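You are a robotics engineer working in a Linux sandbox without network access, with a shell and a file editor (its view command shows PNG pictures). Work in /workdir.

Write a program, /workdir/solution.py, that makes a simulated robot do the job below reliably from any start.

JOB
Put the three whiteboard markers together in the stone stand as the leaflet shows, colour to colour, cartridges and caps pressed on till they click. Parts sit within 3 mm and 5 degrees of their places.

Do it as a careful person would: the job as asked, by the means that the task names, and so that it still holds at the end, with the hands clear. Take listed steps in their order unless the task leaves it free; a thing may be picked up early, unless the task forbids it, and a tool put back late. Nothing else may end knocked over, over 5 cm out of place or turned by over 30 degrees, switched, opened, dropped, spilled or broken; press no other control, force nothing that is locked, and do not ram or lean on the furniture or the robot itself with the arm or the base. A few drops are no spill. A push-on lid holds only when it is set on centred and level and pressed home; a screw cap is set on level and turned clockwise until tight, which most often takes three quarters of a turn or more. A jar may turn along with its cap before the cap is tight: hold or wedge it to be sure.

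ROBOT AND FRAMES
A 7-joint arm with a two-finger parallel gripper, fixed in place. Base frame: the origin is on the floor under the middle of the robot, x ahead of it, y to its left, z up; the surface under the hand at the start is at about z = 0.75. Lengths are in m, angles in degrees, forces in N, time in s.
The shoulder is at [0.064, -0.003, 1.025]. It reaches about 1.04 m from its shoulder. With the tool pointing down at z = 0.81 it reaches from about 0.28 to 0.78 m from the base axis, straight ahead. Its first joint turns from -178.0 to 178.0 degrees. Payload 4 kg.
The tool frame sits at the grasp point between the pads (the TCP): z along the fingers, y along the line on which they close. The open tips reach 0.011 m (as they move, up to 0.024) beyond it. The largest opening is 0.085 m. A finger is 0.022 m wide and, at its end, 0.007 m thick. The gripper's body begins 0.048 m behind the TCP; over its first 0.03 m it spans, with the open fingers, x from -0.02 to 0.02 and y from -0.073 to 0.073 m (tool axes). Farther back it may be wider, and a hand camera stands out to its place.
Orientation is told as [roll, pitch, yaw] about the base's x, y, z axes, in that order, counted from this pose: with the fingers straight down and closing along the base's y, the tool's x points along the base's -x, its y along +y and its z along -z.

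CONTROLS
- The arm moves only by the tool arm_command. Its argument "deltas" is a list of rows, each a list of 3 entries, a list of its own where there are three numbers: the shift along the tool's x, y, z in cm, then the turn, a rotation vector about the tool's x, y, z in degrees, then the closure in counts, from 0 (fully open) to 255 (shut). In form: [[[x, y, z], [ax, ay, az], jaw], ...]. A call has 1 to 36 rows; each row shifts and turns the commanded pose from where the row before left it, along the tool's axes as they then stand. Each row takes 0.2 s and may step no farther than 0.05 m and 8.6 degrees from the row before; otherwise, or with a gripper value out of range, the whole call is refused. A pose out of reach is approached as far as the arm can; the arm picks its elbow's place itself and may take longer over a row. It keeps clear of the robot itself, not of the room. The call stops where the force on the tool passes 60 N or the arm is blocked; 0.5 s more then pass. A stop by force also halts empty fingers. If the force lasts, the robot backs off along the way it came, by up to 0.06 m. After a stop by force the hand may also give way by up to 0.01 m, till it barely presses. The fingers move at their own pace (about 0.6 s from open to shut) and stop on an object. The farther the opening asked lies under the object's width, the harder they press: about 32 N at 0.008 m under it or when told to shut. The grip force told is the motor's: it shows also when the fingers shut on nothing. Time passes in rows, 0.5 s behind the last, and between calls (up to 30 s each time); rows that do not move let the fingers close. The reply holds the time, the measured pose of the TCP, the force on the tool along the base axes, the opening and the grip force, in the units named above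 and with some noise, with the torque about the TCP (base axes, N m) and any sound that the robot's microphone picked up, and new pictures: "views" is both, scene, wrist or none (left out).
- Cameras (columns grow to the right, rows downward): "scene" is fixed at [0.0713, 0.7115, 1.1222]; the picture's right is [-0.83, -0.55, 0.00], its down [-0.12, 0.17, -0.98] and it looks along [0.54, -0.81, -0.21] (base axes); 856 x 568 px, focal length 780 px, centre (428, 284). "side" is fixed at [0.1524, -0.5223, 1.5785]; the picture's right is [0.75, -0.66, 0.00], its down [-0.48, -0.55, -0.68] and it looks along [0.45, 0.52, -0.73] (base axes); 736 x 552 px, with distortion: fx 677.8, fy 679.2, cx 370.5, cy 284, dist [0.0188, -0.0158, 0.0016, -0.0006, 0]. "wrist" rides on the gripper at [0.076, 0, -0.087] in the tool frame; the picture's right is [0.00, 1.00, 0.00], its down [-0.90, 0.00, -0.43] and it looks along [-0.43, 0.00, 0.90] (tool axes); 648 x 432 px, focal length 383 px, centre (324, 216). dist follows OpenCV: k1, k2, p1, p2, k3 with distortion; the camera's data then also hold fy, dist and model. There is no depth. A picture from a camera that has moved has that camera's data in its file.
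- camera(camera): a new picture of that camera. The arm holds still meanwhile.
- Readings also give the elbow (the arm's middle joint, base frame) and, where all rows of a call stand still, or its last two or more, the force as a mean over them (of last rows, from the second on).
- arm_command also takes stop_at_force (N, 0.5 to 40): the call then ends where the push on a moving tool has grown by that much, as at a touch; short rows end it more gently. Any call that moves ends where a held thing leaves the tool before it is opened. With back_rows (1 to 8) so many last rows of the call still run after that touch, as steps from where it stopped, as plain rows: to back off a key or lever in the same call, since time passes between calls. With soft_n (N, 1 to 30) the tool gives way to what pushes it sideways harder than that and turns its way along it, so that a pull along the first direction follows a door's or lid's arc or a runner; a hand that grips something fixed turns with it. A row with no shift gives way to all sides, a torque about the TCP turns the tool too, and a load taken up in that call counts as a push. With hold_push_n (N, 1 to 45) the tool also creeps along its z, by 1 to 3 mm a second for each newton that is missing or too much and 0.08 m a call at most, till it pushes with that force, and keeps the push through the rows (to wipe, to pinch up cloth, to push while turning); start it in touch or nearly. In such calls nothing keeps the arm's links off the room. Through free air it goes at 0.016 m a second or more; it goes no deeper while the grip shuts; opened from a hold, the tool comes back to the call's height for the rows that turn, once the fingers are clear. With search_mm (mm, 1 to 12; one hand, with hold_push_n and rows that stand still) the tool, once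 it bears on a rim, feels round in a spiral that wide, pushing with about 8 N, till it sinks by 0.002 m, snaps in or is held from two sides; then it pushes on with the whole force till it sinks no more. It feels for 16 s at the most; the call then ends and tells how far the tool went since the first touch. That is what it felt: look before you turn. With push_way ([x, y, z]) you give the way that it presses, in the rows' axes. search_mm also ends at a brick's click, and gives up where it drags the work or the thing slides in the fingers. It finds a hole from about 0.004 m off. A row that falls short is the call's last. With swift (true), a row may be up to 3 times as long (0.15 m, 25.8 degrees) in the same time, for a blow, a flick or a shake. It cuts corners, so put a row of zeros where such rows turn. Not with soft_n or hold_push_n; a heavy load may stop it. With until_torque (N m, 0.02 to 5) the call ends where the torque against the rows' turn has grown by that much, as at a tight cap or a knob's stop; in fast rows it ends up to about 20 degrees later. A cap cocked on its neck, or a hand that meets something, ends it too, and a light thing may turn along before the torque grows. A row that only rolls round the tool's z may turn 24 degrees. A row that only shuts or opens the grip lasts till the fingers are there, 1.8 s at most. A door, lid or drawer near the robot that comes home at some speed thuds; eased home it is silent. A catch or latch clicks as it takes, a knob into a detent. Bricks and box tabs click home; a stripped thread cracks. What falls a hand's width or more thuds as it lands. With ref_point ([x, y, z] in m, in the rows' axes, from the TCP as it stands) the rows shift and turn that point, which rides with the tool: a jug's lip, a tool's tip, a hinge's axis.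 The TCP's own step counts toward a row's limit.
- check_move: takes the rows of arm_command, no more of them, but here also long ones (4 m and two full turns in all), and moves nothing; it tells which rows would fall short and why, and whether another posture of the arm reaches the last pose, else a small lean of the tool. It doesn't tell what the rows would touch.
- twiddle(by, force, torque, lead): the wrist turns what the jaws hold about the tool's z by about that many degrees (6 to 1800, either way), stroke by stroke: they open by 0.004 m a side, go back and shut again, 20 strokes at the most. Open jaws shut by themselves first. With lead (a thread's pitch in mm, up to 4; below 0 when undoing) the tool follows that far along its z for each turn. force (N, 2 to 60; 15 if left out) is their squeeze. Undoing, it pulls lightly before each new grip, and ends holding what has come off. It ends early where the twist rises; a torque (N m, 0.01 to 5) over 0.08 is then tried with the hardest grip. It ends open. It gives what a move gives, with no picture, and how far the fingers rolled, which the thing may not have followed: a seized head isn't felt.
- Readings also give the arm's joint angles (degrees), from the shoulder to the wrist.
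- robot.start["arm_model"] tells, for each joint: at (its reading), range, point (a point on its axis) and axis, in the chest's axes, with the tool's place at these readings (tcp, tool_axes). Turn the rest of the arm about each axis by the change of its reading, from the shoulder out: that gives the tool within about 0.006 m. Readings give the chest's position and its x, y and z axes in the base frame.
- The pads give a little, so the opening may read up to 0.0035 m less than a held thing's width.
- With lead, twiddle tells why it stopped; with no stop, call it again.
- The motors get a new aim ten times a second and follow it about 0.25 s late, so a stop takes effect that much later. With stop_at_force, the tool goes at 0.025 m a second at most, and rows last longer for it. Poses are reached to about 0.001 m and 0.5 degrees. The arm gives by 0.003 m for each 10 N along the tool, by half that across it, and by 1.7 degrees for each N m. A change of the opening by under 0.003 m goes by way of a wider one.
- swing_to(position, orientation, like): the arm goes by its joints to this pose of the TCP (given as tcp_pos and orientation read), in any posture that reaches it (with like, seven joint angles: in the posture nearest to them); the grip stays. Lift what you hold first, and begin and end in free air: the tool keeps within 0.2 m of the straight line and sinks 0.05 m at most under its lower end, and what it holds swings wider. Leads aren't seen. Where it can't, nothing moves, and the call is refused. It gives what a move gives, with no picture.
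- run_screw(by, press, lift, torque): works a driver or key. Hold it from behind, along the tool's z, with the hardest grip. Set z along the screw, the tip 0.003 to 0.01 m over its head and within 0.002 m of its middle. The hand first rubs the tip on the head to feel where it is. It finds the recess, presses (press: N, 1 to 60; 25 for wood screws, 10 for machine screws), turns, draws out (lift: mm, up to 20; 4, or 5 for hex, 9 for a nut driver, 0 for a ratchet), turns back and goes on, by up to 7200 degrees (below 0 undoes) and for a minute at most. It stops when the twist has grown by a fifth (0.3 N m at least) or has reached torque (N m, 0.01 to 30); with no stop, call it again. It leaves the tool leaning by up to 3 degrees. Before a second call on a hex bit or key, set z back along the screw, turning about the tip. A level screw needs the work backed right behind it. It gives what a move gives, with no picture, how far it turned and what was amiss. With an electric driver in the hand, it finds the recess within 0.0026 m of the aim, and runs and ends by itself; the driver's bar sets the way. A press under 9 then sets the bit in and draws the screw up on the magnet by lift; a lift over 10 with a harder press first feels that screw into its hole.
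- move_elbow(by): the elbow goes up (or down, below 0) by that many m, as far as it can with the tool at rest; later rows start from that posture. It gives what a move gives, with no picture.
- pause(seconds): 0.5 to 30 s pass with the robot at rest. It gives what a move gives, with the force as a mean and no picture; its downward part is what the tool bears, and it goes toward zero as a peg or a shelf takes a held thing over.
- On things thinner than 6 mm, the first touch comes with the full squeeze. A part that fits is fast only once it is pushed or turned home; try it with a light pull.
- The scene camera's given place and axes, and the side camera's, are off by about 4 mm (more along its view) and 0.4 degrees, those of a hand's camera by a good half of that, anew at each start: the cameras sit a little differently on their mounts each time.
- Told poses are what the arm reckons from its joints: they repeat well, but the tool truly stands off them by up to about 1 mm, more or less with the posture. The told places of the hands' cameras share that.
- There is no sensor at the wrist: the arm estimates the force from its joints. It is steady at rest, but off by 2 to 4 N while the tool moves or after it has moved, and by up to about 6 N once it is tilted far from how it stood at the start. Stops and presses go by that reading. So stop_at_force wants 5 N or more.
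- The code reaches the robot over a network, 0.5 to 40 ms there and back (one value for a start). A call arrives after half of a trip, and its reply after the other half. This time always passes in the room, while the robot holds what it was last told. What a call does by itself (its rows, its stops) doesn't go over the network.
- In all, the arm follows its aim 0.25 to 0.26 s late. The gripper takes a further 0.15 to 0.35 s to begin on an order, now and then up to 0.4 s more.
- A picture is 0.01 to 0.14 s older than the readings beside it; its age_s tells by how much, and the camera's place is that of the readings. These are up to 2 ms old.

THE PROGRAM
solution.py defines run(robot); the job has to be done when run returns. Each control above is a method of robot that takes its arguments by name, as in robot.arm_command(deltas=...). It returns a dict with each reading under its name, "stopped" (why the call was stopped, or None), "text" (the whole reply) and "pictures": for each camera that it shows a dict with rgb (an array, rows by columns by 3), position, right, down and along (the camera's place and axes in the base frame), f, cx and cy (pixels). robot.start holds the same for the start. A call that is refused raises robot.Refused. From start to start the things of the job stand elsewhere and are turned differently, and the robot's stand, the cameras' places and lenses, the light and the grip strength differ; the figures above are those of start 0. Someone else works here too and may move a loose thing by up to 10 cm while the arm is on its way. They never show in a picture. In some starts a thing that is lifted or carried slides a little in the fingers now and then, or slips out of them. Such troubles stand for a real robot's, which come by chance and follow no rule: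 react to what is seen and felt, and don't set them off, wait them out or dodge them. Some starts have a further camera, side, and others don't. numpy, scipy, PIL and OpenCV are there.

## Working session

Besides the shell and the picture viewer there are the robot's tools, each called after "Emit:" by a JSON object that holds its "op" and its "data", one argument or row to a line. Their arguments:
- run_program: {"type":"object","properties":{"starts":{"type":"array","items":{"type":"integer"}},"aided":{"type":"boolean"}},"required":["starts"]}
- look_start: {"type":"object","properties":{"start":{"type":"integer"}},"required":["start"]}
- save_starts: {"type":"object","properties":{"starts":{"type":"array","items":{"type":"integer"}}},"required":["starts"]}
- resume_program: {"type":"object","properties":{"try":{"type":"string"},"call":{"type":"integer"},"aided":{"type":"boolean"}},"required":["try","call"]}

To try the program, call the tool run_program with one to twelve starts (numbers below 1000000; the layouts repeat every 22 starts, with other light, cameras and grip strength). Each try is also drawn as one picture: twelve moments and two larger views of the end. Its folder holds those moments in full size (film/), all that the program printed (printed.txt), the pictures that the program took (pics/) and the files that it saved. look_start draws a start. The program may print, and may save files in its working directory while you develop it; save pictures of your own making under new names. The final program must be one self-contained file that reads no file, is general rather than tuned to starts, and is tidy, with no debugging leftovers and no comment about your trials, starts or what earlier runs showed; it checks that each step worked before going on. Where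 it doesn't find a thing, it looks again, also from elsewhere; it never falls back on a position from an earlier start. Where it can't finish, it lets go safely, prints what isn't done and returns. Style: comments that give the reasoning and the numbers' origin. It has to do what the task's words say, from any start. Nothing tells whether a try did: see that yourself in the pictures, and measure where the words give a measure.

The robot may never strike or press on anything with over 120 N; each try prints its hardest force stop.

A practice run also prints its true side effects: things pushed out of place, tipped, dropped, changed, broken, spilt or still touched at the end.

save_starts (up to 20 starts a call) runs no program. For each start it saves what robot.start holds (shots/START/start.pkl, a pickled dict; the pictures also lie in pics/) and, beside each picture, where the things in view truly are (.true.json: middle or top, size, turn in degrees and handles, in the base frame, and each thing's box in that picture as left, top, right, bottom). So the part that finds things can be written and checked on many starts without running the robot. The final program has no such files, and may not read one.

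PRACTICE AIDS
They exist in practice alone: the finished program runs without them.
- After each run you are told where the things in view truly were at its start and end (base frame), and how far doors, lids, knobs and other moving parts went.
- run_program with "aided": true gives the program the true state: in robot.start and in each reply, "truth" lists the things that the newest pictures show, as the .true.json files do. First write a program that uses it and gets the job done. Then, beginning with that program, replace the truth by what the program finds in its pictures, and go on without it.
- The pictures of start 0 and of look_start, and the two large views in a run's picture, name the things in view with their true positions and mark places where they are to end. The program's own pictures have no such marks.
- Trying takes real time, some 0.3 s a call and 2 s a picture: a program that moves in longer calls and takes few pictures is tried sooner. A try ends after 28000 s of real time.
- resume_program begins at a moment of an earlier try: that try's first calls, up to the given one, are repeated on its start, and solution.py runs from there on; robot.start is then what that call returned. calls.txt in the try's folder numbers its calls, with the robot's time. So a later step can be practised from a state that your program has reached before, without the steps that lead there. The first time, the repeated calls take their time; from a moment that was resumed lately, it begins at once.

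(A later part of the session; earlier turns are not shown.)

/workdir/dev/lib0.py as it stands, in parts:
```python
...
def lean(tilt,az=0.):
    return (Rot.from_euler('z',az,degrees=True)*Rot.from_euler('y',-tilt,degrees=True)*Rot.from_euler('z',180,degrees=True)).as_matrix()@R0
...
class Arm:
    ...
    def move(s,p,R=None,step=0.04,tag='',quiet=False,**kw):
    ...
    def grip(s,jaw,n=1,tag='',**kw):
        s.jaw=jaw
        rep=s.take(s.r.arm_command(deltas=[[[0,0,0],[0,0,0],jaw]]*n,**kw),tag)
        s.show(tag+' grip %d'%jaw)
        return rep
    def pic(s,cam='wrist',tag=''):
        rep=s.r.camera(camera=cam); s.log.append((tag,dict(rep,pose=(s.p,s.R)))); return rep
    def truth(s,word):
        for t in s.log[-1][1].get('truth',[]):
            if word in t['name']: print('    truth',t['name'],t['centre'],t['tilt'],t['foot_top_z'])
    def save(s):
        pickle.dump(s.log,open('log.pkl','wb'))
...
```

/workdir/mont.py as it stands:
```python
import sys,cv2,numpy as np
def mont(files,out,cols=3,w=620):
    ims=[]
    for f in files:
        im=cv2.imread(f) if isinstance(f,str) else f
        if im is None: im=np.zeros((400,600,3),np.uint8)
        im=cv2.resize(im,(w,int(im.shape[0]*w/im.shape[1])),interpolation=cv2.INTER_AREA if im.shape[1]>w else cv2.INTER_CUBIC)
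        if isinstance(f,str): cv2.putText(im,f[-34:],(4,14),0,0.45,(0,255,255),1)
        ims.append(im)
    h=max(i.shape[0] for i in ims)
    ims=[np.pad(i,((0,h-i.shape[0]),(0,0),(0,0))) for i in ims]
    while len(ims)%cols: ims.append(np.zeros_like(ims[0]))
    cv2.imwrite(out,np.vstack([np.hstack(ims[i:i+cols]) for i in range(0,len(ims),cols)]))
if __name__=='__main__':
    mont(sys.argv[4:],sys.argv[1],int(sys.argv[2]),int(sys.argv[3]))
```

View /workdir/pics/m2.png

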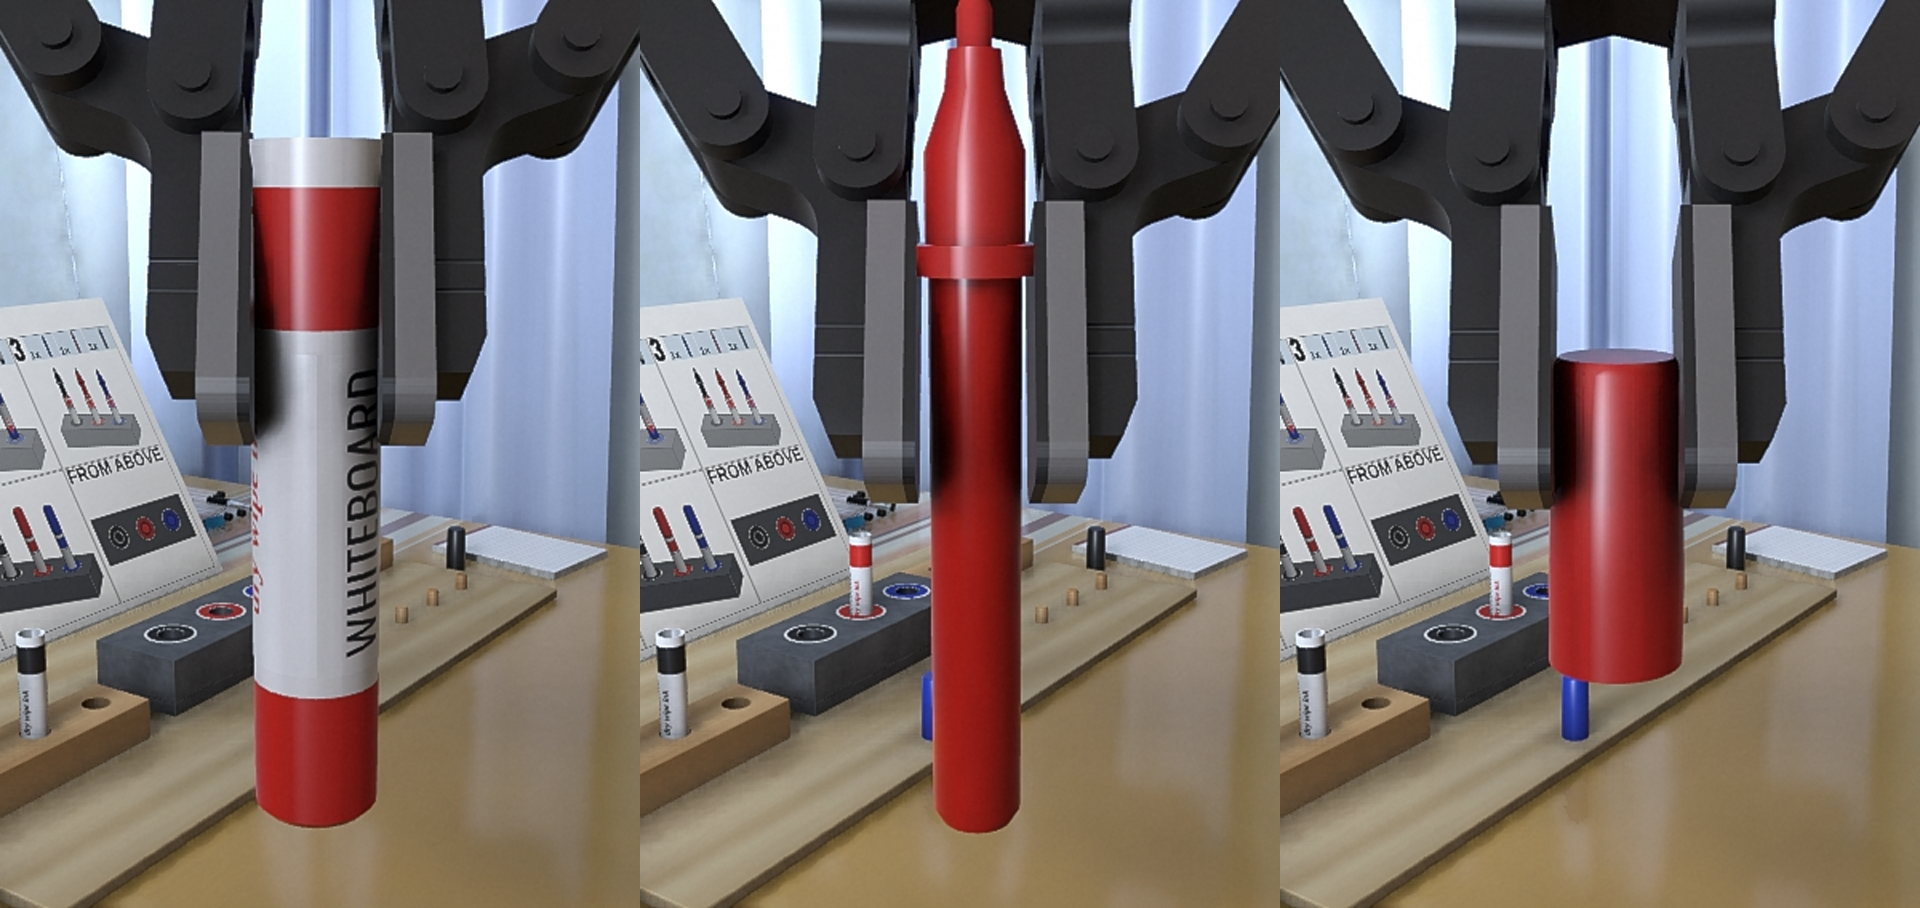

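View /workdir/pics/m1.png

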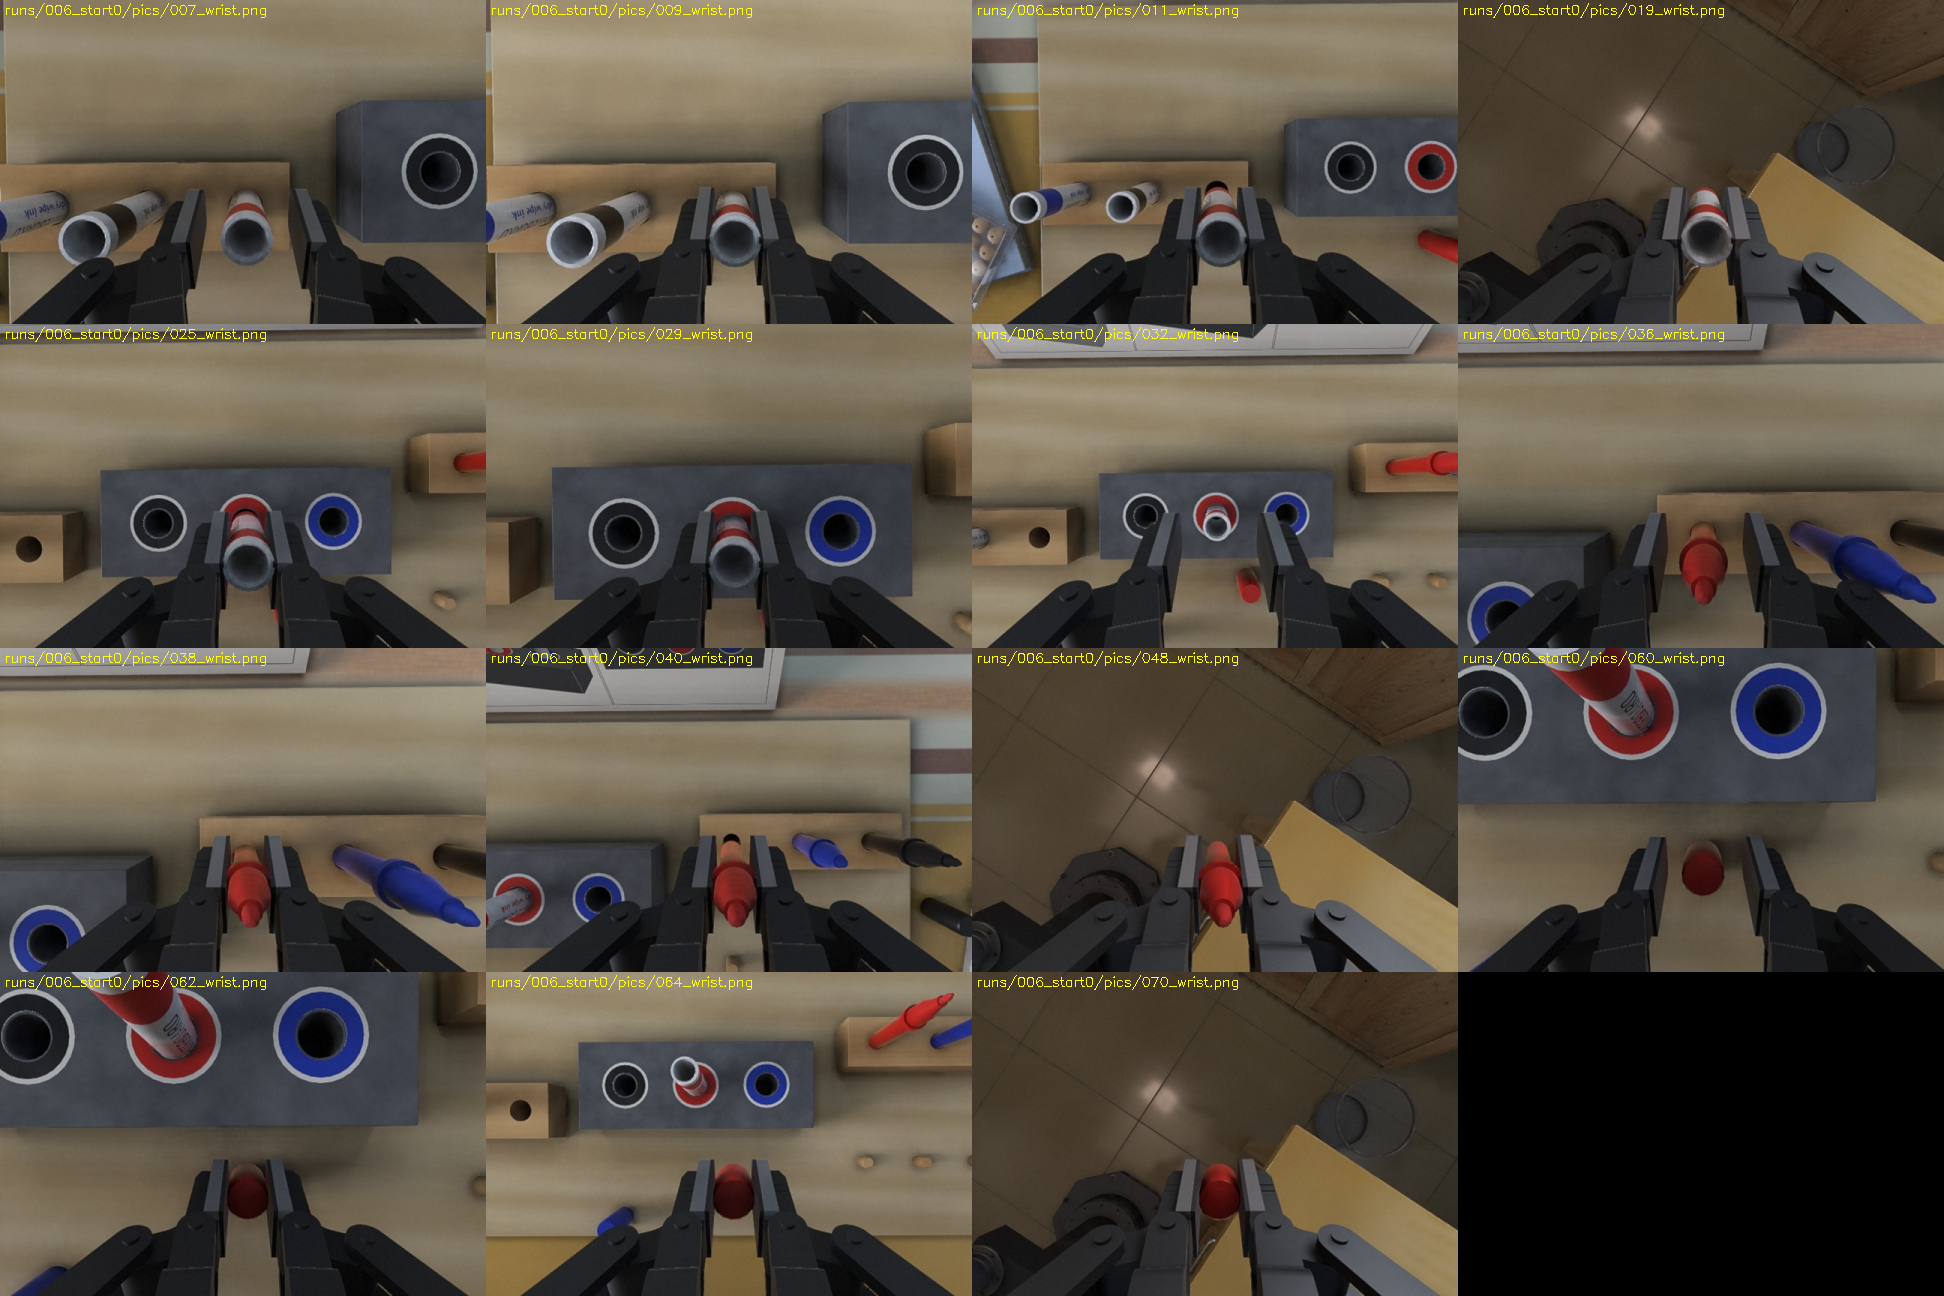

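```bash
cd /workdir; cat > dev/prof.py <<'E'
import pickle,numpy as np,cv2
log=pickle.load(open('runs/006_start0/log.pkl','rb'))
out=[]
for tag,r in log[1:]:
    if 'scene' in r.get('pictures',{}):
        p=r['pictures']['scene']; tcp,R=r['pose']
        G=tcp+0.005*R[:,2]
        for t in r['truth']:
            if t['centre'][2]>1: print(t); T=t
        C=np.array(T['centre'])
        # ortho-rectify onto the vertical plane through the part's axis
        s=0.1e-3
        u=np.arange(-0.03,0.03,s); z=np.arange(0.068,-0.062,-s)
        U,Zz=np.meshgrid(u,z)
        P=C+U[...,None]*p['right']+Zz[...,None]*np.array([0,0,1.])
        d=P-p['position']
        x=p['cx']+p['f']*(d@p['right'])/(d@p['along']); y=p['cy']+p['f']*(d@p['down'])/(d@p['along'])
        im=cv2.remap(p['rgb'][...,::-1].copy(),x.astype('f4'),y.astype('f4'),cv2.INTER_CUBIC)
        for k in range(0,1300,50): cv2.line(im,(0,k),(25,k),(0,255,255),1); cv2.putText(im,str(k//10),(26,k+4),0,0.4,(0,255,255),1)
        for k in range(0,600,50): cv2.line(im,(k,0),(k,15),(0,255,255),1)
        out.append(im); print('G-C',G-C, (C-p['position'])@p['along'])
cv2.imwrite('pics/m2.png',np.hstack(out))
E
python3 dev/prof.py
cat > dev/e3.py <<'E'
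def run(robot):
    a=Arm(robot)
    try: go(a,robot)
    finally: a.save()
def go(a,robot):
    L=lean(25)
    def G(x,y,z,R=L): return np.array([x,y,z])-0.005*R[:,2]
    a.jaw=150
    a.move(G(0.69,-0.18,0.93),L); a.move(G(0.69,-0.18,0.865)); a.pic()
    a.grip(255); a.pic()
    a.move(G(0.69,-0.18,0.90),step=0.01); a.truth('red ink')
    a.move(G(0.69,-0.18,0.99)); a.truth('red ink')
    a.move(G(0.65,-0.02,0.98)); a.pic(); a.truth('red ink'); a.pic('scene')
    a.move(G(0.65,-0.02,0.88),stop_at_force=6,step=0.004,tag='ins'); a.grip(255,3); a.truth('red ink');a.truth('red marker')
    for i in range(12):
        r=a.move(a.cp-0.001*Z); a.truth('red ink')
        if r['wrist_force'][2]>30: break
    a.pic(); a.pic('scene')
    a.grip(150); a.move(G(0.65,-0.02,0.98)); a.pic(); a.truth('red')
    a.move(G(0.583,-0.049,0.98)); a.move(G(0.583,-0.049,0.795)); a.pic()
    a.grip(255); a.pic()
    a.move(G(0.583,-0.049,0.96)); a.move(G(0.65,-0.02,0.95)); a.pic(); a.truth('red rib')
    a.move(G(0.65,-0.02,0.88),stop_at_force=6,step=0.004,tag='ins'); a.grip(255,3); a.truth('red rib')
    for i in range(14):
        r=a.move(a.cp-0.001*Z); a.truth('red rib')
        if r['wrist_force'][2]>30: break
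    a.pic(); a.pic('scene')
    a.grip(150); a.move(G(0.65,-0.02,0.98)); a.pic(); a.truth('red')
E
cat dev/lib0.py dev/e3.py > solution.py; tail -3 runs/006_start0/calls.txt | cut -c1-200
```

```text
{'name': 'red marker barrel', 'centre': [0.167, 0.566, 1.083], 'size': [0.018, 0.018, 0.094], 'yaw': 34.0, 'tilt': 0, 'foot_top_z': [1.036, 1.13]}
G-C [ 8.52222362e-04 -5.40961644e-05  2.74574868e-02] 0.17849687000000009
{'name': 'red ink cartridge', 'centre': [0.166, 0.563, 1.091], 'size': [0.018, 0.018, 0.117], 'yaw': 34.0, 'tilt': 0, 'foot_top_z': [1.032, 1.149]}
G-C [ 0.00072735 -0.00033263  0.01057216] 0.17871837000000007
{'name': 'red ribbed cap', 'centre': [0.166, 0.564, 1.079], 'size': [0.019, 0.019, 0.044], 'yaw': -41.0, 'tilt': 0, 'foot_top_z': [1.057, 1.101]}
G-C [ 8.84342892e-06 -3.54473182e-04  2.18685232e-02] 0.18042207000000007
62 89.9 s arm_command
63 91.0 s arm_command
64 93.1 s arm_command
```

View /workdir/pics/m2.png

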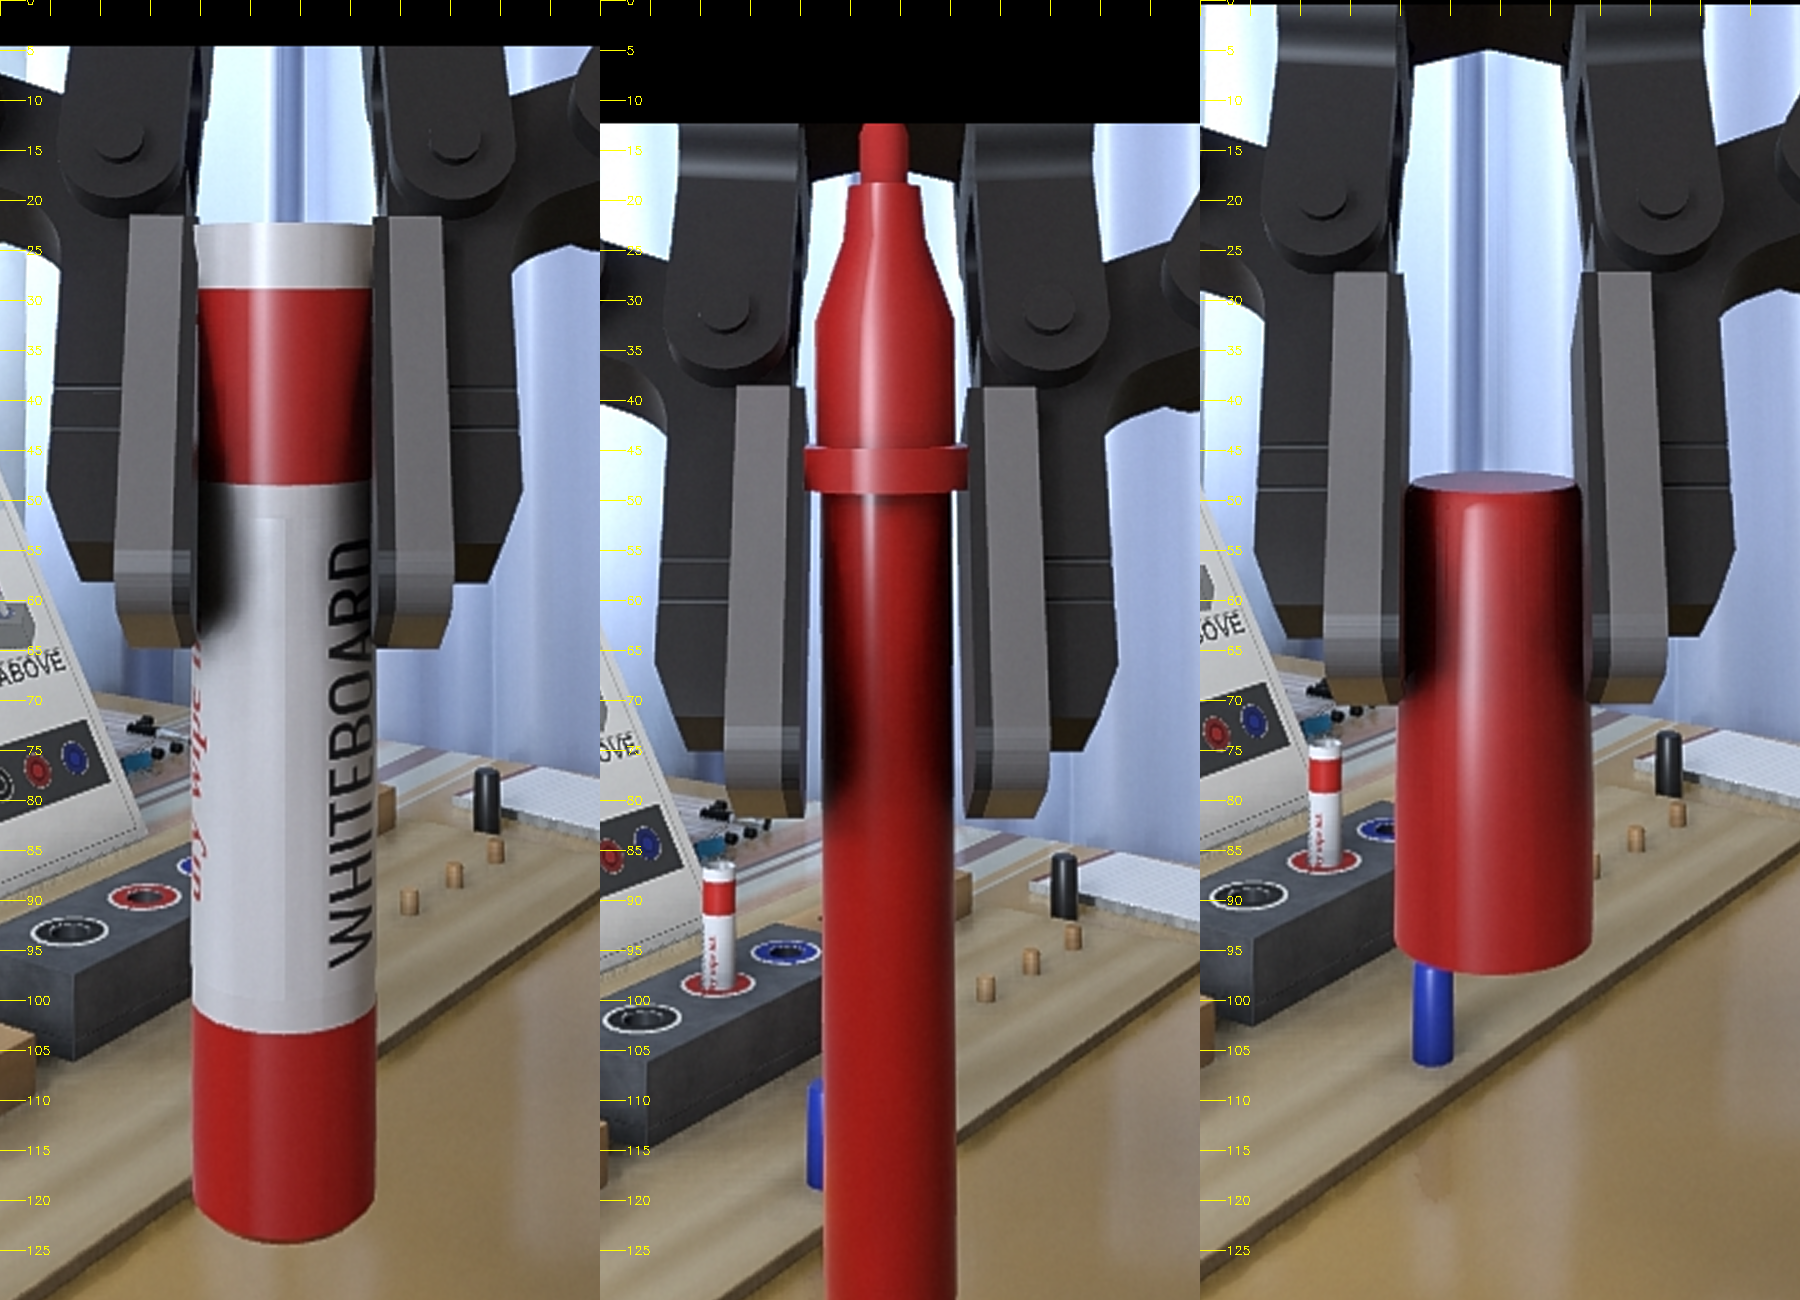

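Emit:
{"op": "resume_program", "data": {
  "try": "runs/006_start0",
  "call": 64,
  "aided": true
}}

```text
start 0: the program ran to its end; ended at 147 s after 58 calls; force stops 0; side effects: none; picture: runs/007_start0/film.png
truly, at the start (base frame, m): black marker barrel middle [0.63, 0.195, 0.806], turned -90.0 degrees; red marker barrel middle [0.63, 0.14, 0.806], turned -90.0 degrees; blue marker barrel middle [0.63, 0.25, 0.806], turned -90.0 degrees; black ink cartridge middle [0.69, -0.29, 0.817], turned -90.0 degrees; black ribbed cap middle [0.624, -0.363, 0.772], turned -175.0 degrees; red ink cartridge middle [0.69, -0.18, 0.817], turned -90.0 degrees; red ribbed cap middle [0.583, -0.049, 0.781], turned -164.0 degrees; blue ink cartridge middle [0.69, -0.235, 0.817], turned -90.0 degrees; blue ribbed cap middle [0.526, 0.057, 0.781], turned 3.0 degrees; wooden bead middle [0.536, 0.358, 0.771], turned -90.0 degrees; wooden bead middle [0.545, 0.371, 0.771], turned 35.0 degrees; wooden bead middle [0.55, 0.351, 0.771], turned -65.0 degrees; wooden bead middle [0.55, 0.385, 0.771], turned 160.0 degrees; wooden bead middle [0.559, 0.364, 0.771], turned 60.0 degrees; wooden bead middle [0.565, 0.344, 0.771], turned -40.0 degrees; wooden bead middle [0.564, 0.378, 0.771], turned -175.0 degrees
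truly, at the end (base frame, m): black marker barrel middle [0.63, 0.195, 0.806], turned -90.0 degrees; red marker barrel middle [0.65, -0.02, 0.816], turned -90.0 degrees; blue marker barrel middle [0.63, 0.25, 0.806], turned -90.0 degrees; black ink cartridge middle [0.69, -0.29, 0.817], turned -90.0 degrees; black ribbed cap middle [0.624, -0.363, 0.772], turned -175.0 degrees; red ink cartridge middle [0.65, -0.02, 0.842], turned -90.0 degrees; red ribbed cap middle [0.65, -0.02, 0.889], turned -164.0 degrees; blue ink cartridge middle [0.69, -0.235, 0.817], turned -90.0 degrees; blue ribbed cap middle [0.526, 0.057, 0.781], turned 3.0 degrees; stone marker stand middle [0.65, -0.02, 0.78], turned -90.0 degrees; marker work board middle [0.65, -0.02, 0.768], turned -90.0 degrees; marker leaflet middle [0.902, -0.01, 0.883], turned -90.0 degrees; wooden bead middle [0.593, 0.33, 0.771], turned 10.0 degrees; wooden bead middle [0.579, 0.337, 0.771], turned -14.0 degrees; wooden bead middle [0.601, 0.343, 0.771], turned 135.0 degrees; wooden bead middle [0.565, 0.344, 0.771], turned -40.0 degrees
truly, parts that move: paper drawer slides from 0 (shut) to 300 (open) mm: 0 at the start, 0 to 0 on the way, 0 at the end; binder clip lever turns from 0 (shut) to 38 (open) degrees: -0 at the start, -0 to -0 on the way, -0 at the end
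1, -0.02, 0.889] 0 [0.867, 0.911]
 cmd [ 0.6477 -0.0201  0.9059] err [0.2 0.6 2.7] ang [0. 0. 0.] F [0.6, -0.6, 4.1] g 0.0181 32.0  
    truth red ribbed cap [0.651, -0.02, 0.889] 0 [0.867, 0.91]
 cmd [ 0.6477 -0.0201  0.9049] err [0.3 0.5 3.7] ang [0. 0. 0.] F [0.5, -0.4, 5.9] g 0.0181 32.0  
    truth red ribbed cap [0.651, -0.02, 0.889] 0 [0.867, 0.91]
 cmd [ 0.6477 -0.0201  0.9039] err [0.4 0.5 4.6] ang [0. 0. 0.] F [0.0, -0.2, 7.3] g 0.0181 31.9  
    truth red ribbed cap [0.651, -0.02, 0.889] 0 [0.867, 0.91]
 cmd [ 0.6477 -0.0201  0.9029] err [0.7 0.5 5.6] ang [-0.  -0.1 -0. ] F [-0.1, -0.2, 8.4] g 0.0181 31.2  
    truth red ribbed cap [0.652, -0.02, 0.889] 0 [0.867, 0.91]
 cmd [ 0.6477 -0.0201  0.9019] err [0.8 0.9 6.5] ang [-0.1 -0.2 -0. ] F [-0.1, 0.1, 9.8] g 0.0181 31.8  
    truth red ribbed cap [0.652, -0.02, 0.889] 0 [0.867, 0.91]
 cmd [ 0.6477 -0.0201  0.9009] err [1.6 0.6 7.1] ang [-0.  -0.3 -0. ] F [0.0, 0.4, 11.2] g 0.0181 31.6  
    truth red ribbed cap [0.652, -0.02, 0.889] 1 [0.867, 0.91]
 cmd [ 0.6477 -0.0201  0.8999] err [1.3 0.7 8. ] ang [-0.  -0.4 -0. ] F [0.1, 0.1, 12.6] g 0.0181 32.2  
    truth red ribbed cap [0.652, -0.02, 0.888] 1 [0.867, 0.91]
 cmd [ 0.6477 -0.0201  0.8989] err [1.5 0.7 9. ] ang [-0.  -0.5 -0. ] F [-0.4, -0.2, 13.4] g 0.0181 31.5  
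    truth red ribbed cap [0.652, -0.02, 0.888] 1 [0.867, 0.91]
 cmd [ 0.6477 -0.0201  0.8979] err [2.1 0.7 9.9] ang [-0.  -0.6 -0. ] F [-0.7, 0.3, 15.0] g 0.0181 32.0  
    truth red ribbed cap [0.653, -0.02, 0.888] 1 [0.866, 0.91]
 cmd [ 0.6477 -0.0201  0.8969] err [ 3.1  0.8 11.1] ang [-0.  -0.7 -0. ] F [-0.3, -0.4, 15.6] g 0.0181 31.8  
    truth red ribbed cap [0.654, -0.02, 0.888] 2 [0.866, 0.911]
 cmd [ 0.6477 -0.0201  0.8959] err [ 3.2  0.9 12. ] ang [-0.  -0.9 -0. ] F [0.4, -0.4, 16.0] g 0.0181 32.0  
    truth red ribbed cap [0.654, -0.02, 0.888] 2 [0.866, 0.911]
 cmd [ 0.6477 -0.0201  0.8949] err [ 3.8  0.6 12.7] ang [ 0.1 -0.9  0. ] F [-1.1, -0.2, 17.2] g 0.0181 31.3  
    truth red ribbed cap [0.655, -0.02, 0.888] 2 [0.866, 0.911]
 grip 150 cmd [ 0.6477 -0.0201  0.8949] err [ 3.6  0.7 12.2] ang [ 0.1 -0.9  0. ] F [0.7, -0.5, 0.7] g 0.0353 0.1  {'mean force': [0.57, -0.05, 1.15]}
 cmd [ 0.6479 -0.02    0.9845] err [0.2 0.9 0.3] ang [-0.1  0.1  0.1] F [0.1, 0.1, 0.5] g 0.0353 0.0  
    truth red marker barrel [0.65, -0.02, 0.816] 0 [0.769, 0.863]
    truth red ink cartridge [0.65, -0.02, 0.842] 0 [0.783, 0.9]
    truth red ribbed cap [0.65, -0.02, 0.889] 0 [0.867, 0.911]
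```

```bash
cd /workdir; head -48 runs/007_start0/printed.txt | cut -c1-260;  python3 - <<'E'
import glob,cv2,numpy as np
from mont import mont
fs=sorted(glob.glob('runs/007_start0/pics/*scene.png'))[-3:]
ims=[cv2.imread(f)[210:420,210:525] for f in fs]
mont(ims+sorted(glob.glob('runs/007_start0/pics/*wrist.png'))[-10:],'pics/m1.png',4,486)
E
```

```text
 cmd [ 0.6879 -0.18    0.9345] err [-0.1  0.   0.8] ang [ 0.1  0.2 -0.2] F [0.2, 1.1, 0.5] g 0.0349 0.0  
 cmd [ 0.6879 -0.18    0.8695] err [-0.6 -0.2  0.5] ang [ 0.1  0.2 -0.2] F [0.9, -0.3, -0.5] g 0.0349 0.0  
 grip 255 cmd [ 0.6879 -0.18    0.8695] err [-0.7 -0.1  0.4] ang [ 0.1  0.2 -0.2] F [0.9, 0.1, -0.3] g 0.0137 31.8  {'mean force': [0.94, -0.09, -0.33]}
 cmd [ 0.6879 -0.18    0.9045] err [ 0.2  0.2 -0.7] ang [ 0.1  0.2 -0.2] F [0.6, 0.4, 1.4] g 0.0137 31.8  
    truth red ink cartridge [0.691, -0.18, 0.851] 0 [0.793, 0.91]
 cmd [ 0.6879 -0.18    0.9945] err [-0.4  0.   0.3] ang [ 0.1  0.2 -0.2] F [0.6, -0.2, 0.5] g 0.0137 31.8  
    truth red ink cartridge [0.69, -0.18, 0.942] 0 [0.884, 1.001]
 cmd [ 0.6479 -0.02    0.9845] err [ 0.3 -0.7  0.1] ang [ 0.   0.2 -0.3] F [0.9, 0.3, 1.1] g 0.0137 32.4  
    truth red ink cartridge [0.651, -0.021, 0.932] 0 [0.874, 0.991]
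ins cmd [ 0.6479 -0.02    0.8845] err [ 0.1 -0.5  9.5] ang [ 0.2 -0.1 -0.2] F [1.1, 0.6, 1.2] g 0.0137 31.9 stopped in row 25: the force on the tool changed by as much as was asked; the commanded pose now lies on the row's line, as far along as the tool got {'
 grip 255 cmd [ 0.648  -0.0205  0.894 ] err [-0.1  0.1  0.1] ang [0. 0. 0.] F [1.3, 0.8, 0.8] g 0.0137 31.7  {'mean force': [1.4, 0.74, 0.82]}
    truth red ink cartridge [0.65, -0.021, 0.842] 1 [0.783, 0.9]
    truth red marker barrel [0.65, -0.02, 0.816] 1 [0.769, 0.863]
 cmd [ 0.648  -0.0205  0.893 ] err [0.  0.1 0.9] ang [0. 0. 0.] F [1.0, 0.9, 2.6] g 0.0137 31.8  
    truth red ink cartridge [0.651, -0.021, 0.842] 1 [0.783, 0.9]
 cmd [ 0.648  -0.0205  0.892 ] err [0.  0.  1.8] ang [0. 0. 0.] F [1.1, 0.8, 4.6] g 0.0137 31.9  
    truth red ink cartridge [0.651, -0.021, 0.841] 1 [0.783, 0.9]
 cmd [ 0.648  -0.0205  0.891 ] err [0.1 0.  2.8] ang [-0.  -0.1 -0. ] F [1.3, 0.7, 4.5] g 0.0137 31.9  
    truth red ink cartridge [0.651, -0.021, 0.841] 1 [0.783, 0.9]
 cmd [ 0.648  -0.0205  0.89  ] err [ 0.4 -0.1  3.7] ang [-0.  -0.1 -0. ] F [0.1, 1.0, 6.2] g 0.0137 31.8  
    truth red ink cartridge [0.651, -0.021, 0.841] 1 [0.783, 0.9]
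 cmd [ 0.648  -0.0205  0.889 ] err [0.6 0.3 4.8] ang [-0.1 -0.2 -0. ] F [-0.3, 0.4, 7.2] g 0.0137 31.7  
    truth red ink cartridge [0.651, -0.02, 0.841] 1 [0.783, 0.9]
 cmd [ 0.648  -0.0205  0.888 ] err [0.6 0.2 5.7] ang [-0.1 -0.3 -0. ] F [0.0, 0.9, 7.8] g 0.0137 31.6  
    truth red ink cartridge [0.651, -0.021, 0.841] 1 [0.783, 0.9]
 cmd [ 0.648  -0.0205  0.887 ] err [0.6 0.1 6.7] ang [-0.1 -0.4 -0. ] F [-1.1, 0.7, 9.3] g 0.0137 31.2  
    truth red ink cartridge [0.651, -0.021, 0.841] 1 [0.783, 0.9]
 cmd [ 0.648  -0.0205  0.886 ] err [0.8 0.1 7.7] ang [-0.  -0.4 -0. ] F [-1.3, 1.3, 10.9] g 0.0137 31.9  
    truth red ink cartridge [0.652, -0.021, 0.841] 1 [0.782, 0.9]
 cmd [ 0.648  -0.0205  0.885 ] err [1.1 0.  8.6] ang [-0.  -0.5 -0. ] F [-1.3, 1.1, 12.3] g 0.0137 31.7  
    truth red ink cartridge [0.652, -0.021, 0.841] 1 [0.782, 0.9]
 cmd [ 0.648  -0.0205  0.884 ] err [ 1.9 -0.1  9.3] ang [-0.  -0.6 -0. ] F [-1.7, 0.7, 13.5] g 0.0137 31.6  
    truth red ink cartridge [0.652, -0.021, 0.841] 2 [0.782, 0.9]
 cmd [ 0.648  -0.0205  0.883 ] err [ 2.3 -0.1 10.2] ang [-0.  -0.7  0. ] F [-0.8, 0.9, 15.2] g 0.0137 32.3  
    truth red ink cartridge [0.652, -0.021, 0.841] 2 [0.782, 0.9]
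 cmd [ 0.648  -0.0205  0.882 ] err [ 2.4 -0.4 11.2] ang [-0.  -0.8 -0. ] F [-1.3, 1.7, 15.3] g 0.0137 31.9  
    truth red ink cartridge [0.652, -0.021, 0.841] 2 [0.782, 0.9]
 grip 150 cmd [ 0.648  -0.0205  0.882 ] err [ 1.7 -0.5 10.6] ang [-0.  -0.7 -0.1] F [0.4, 0.0, -0.3] g 0.0353 0.0  {'mean force': [0.1, 0.17, 1.27]}
 cmd [ 0.6479 -0.02    0.9845] err [-0.2  1.   1.3] ang [-0.1  0.2 -0. ] F [1.5, -0.5, 0.1] g 0.0353 0.2  
    truth red marker barrel [0.65, -0.02, 0.816] 0 [0.769, 0.863]
    truth red ink cartridge [0.65, -0.02, 0.842] 0 [0.783, 0.9]
    truth red ribbed cap [0.583, -0.049, 0.781] 0 [0.759, 0.802]
 cmd [ 0.5809 -0.049   0.9845] err [-0.1  0.8  0.6] ang [0. 0. 0.] F [1.7, 0.2, 0.4] g 0.0353 0.1  
 cmd [ 0.5809 -0.049   0.7995] err [-0.8  0.2  0.7] ang [-0.2  0.2 -0.1] F [0.9, 0.0, 0.9] g 0.0353 0.0  
 grip 255 cmd [ 0.5809 -0.049   0.7995] err [-0.7  0.5  0.8] ang [-0.1  0.2 -0. ] F [0.9, -0.3, 0.8] g 0.0181 31.4  {'mean force': [1.13, -0.08, 1.07]}
 cmd [ 0.5809 -0.049   0.9645] err [0.1 0.3 1.1] ang [-0.1  0.2 -0. ] F [1.4, -0.2, 0.2] g 0.0181 32.0  
 cmd [ 0.6479 -0.02    0.9545] err [ 0.  -0.1  1.3] ang [-0.1  0.2 -0. ] F [1.1, -0.2, 0.1] g 0.0181 31.8  
    truth red ribbed cap [0.651, -0.021, 0.936] 0 [0.914, 0.958]
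```

View /workdir/pics/m1.png

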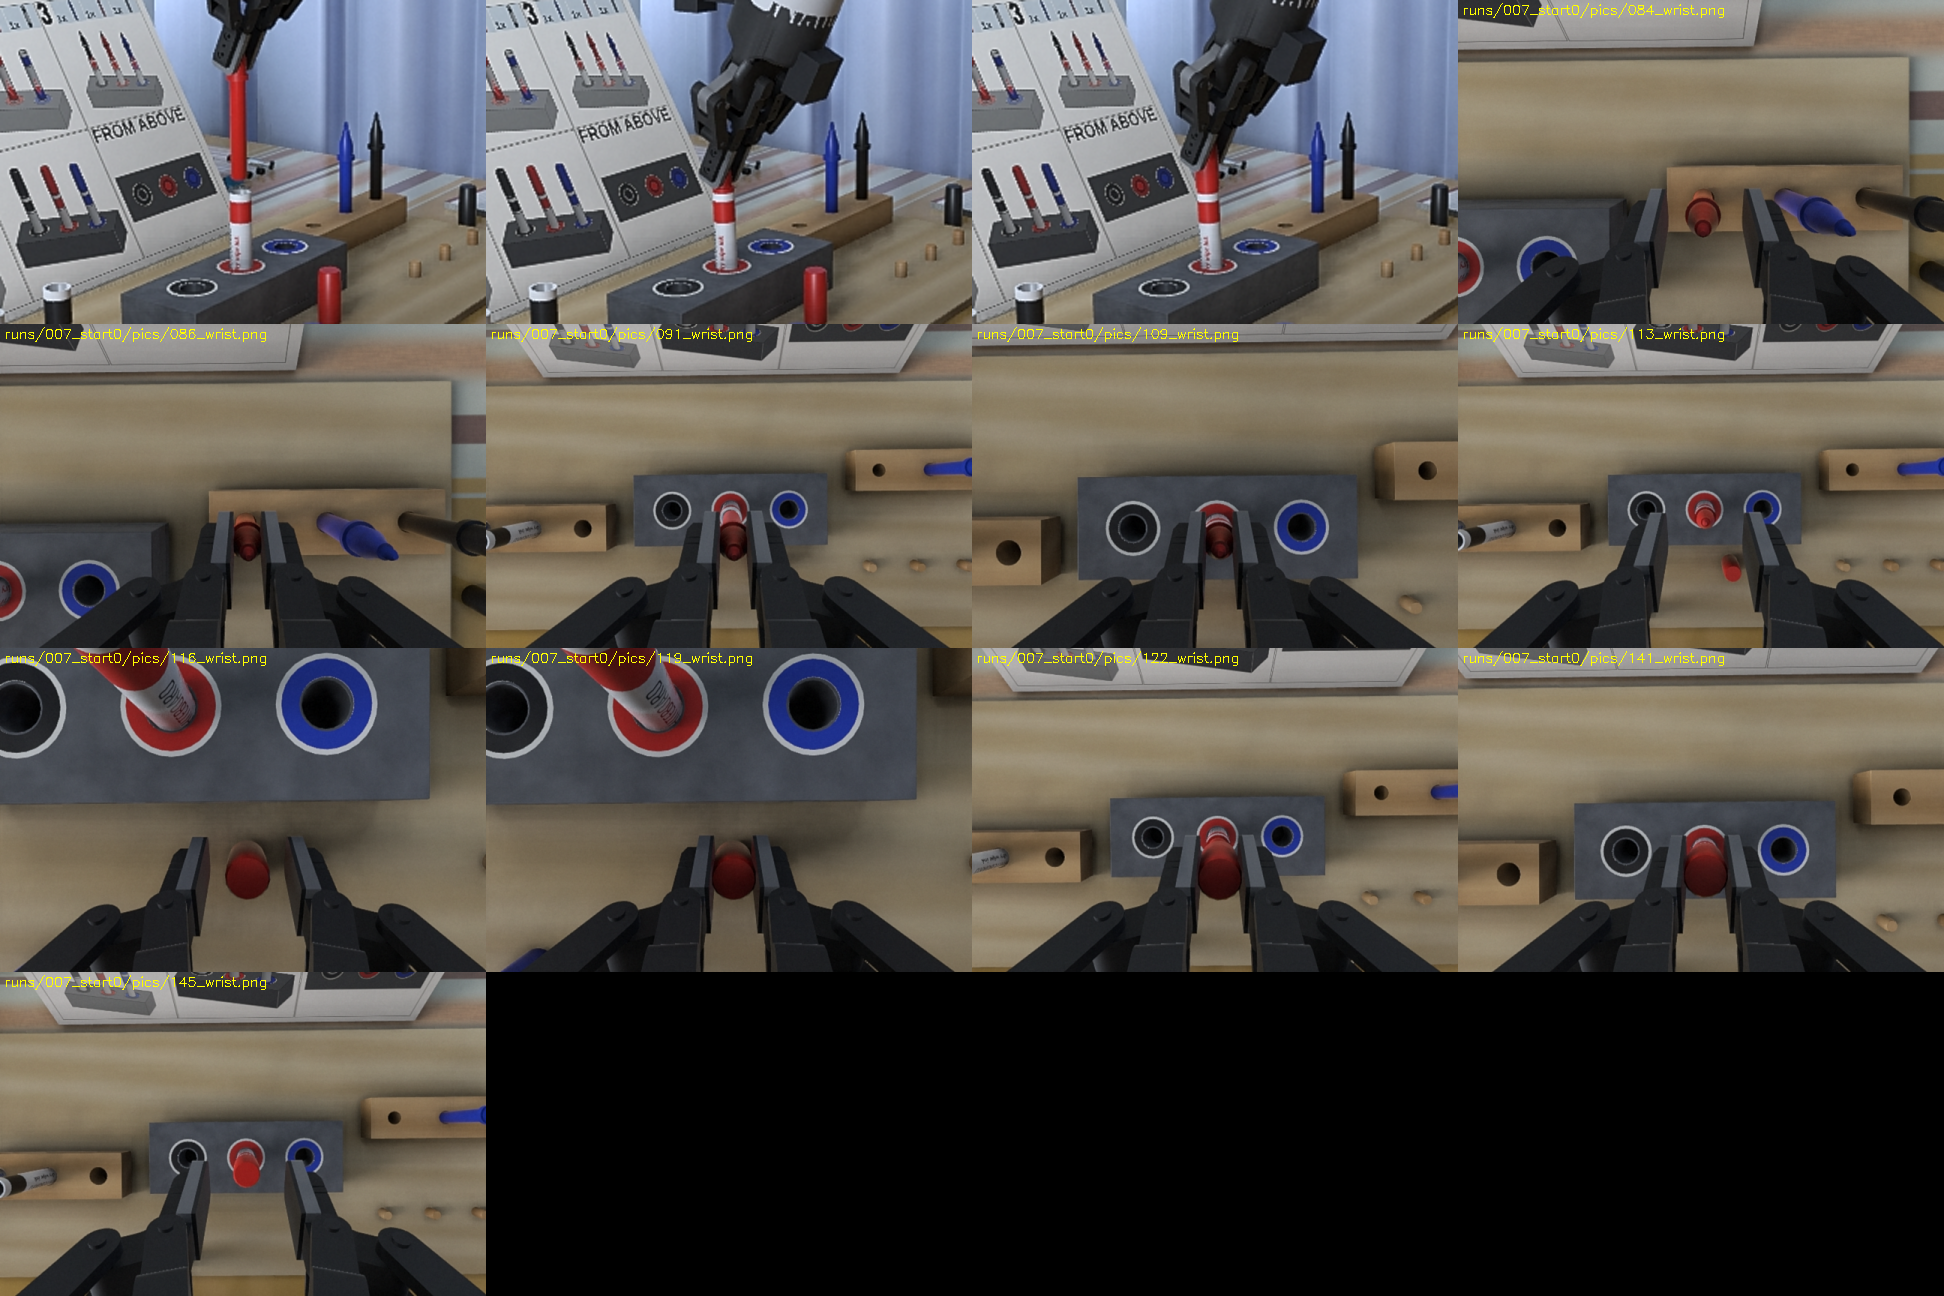

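```bash
cd /workdir; python3 - <<'E'
import pickle
log=pickle.load(open('runs/007_start0/log.pkl','rb'))
for t,r in log:
    if t=='ins' or 'click' in r['text'] or 'sound' in r['text']: print(t,r['text'],'\n--')
E
```

```text
ins time_s: 108.2
tcp_pos: [0.648, -0.0205, 0.894]
orientation: [-0.2, 25.1, 179.7]
wrist_force: [1.1, 0.6, 1.2]
torque: [-0.07, 0.29, -0.07]
finger_gap: 0.0137
grasp_force: 31.9
joint angles: [8.9, 32.2, 17.2, 100.1, -25.5, 25.6, 24.3]
elbow: [0.2839, 0.0292, 1.38]
joints allow a turn about the tool's z of: [230.0, -230.0]
chest position: [-0.0002, -0.0001, 1.0249]
chest axes: [[1.0, 0.0, 0.0], [0.0, 1.0, 0.0], [0.0, 0.0, 1.0]]
heard: snap
stopped in row 25: the force on the tool changed by as much as was asked; the commanded pose now lies on the row's line, as far along as the tool got 
--
ins time_s: 131.8
tcp_pos: [0.6477, -0.0201, 0.9089]
orientation: [-0.1, 24.9, 179.7]
wrist_force: [1.8, -0.3, 1.4]
torque: [-0.08, 0.33, 0.18]
finger_gap: 0.0181
grasp_force: 31.6
joint angles: [10.1, 31.0, 18.9, 99.0, -24.4, 28.3, 23.1]
elbow: [0.276, 0.0332, 1.3842]
joints allow a turn about the tool's z of: [230.0, -220.0]
chest position: [-0.0002, -0.0001, 1.0249]
chest axes: [[1.0, 0.0, 0.0], [0.0, 1.0, 0.0], [0.0, 0.0, 1.0]]
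heard: snap
stopped in row 15: the force on the tool changed by as much as was asked; the commanded pose now lies on the row's line, as far along as the tool got 
--
```

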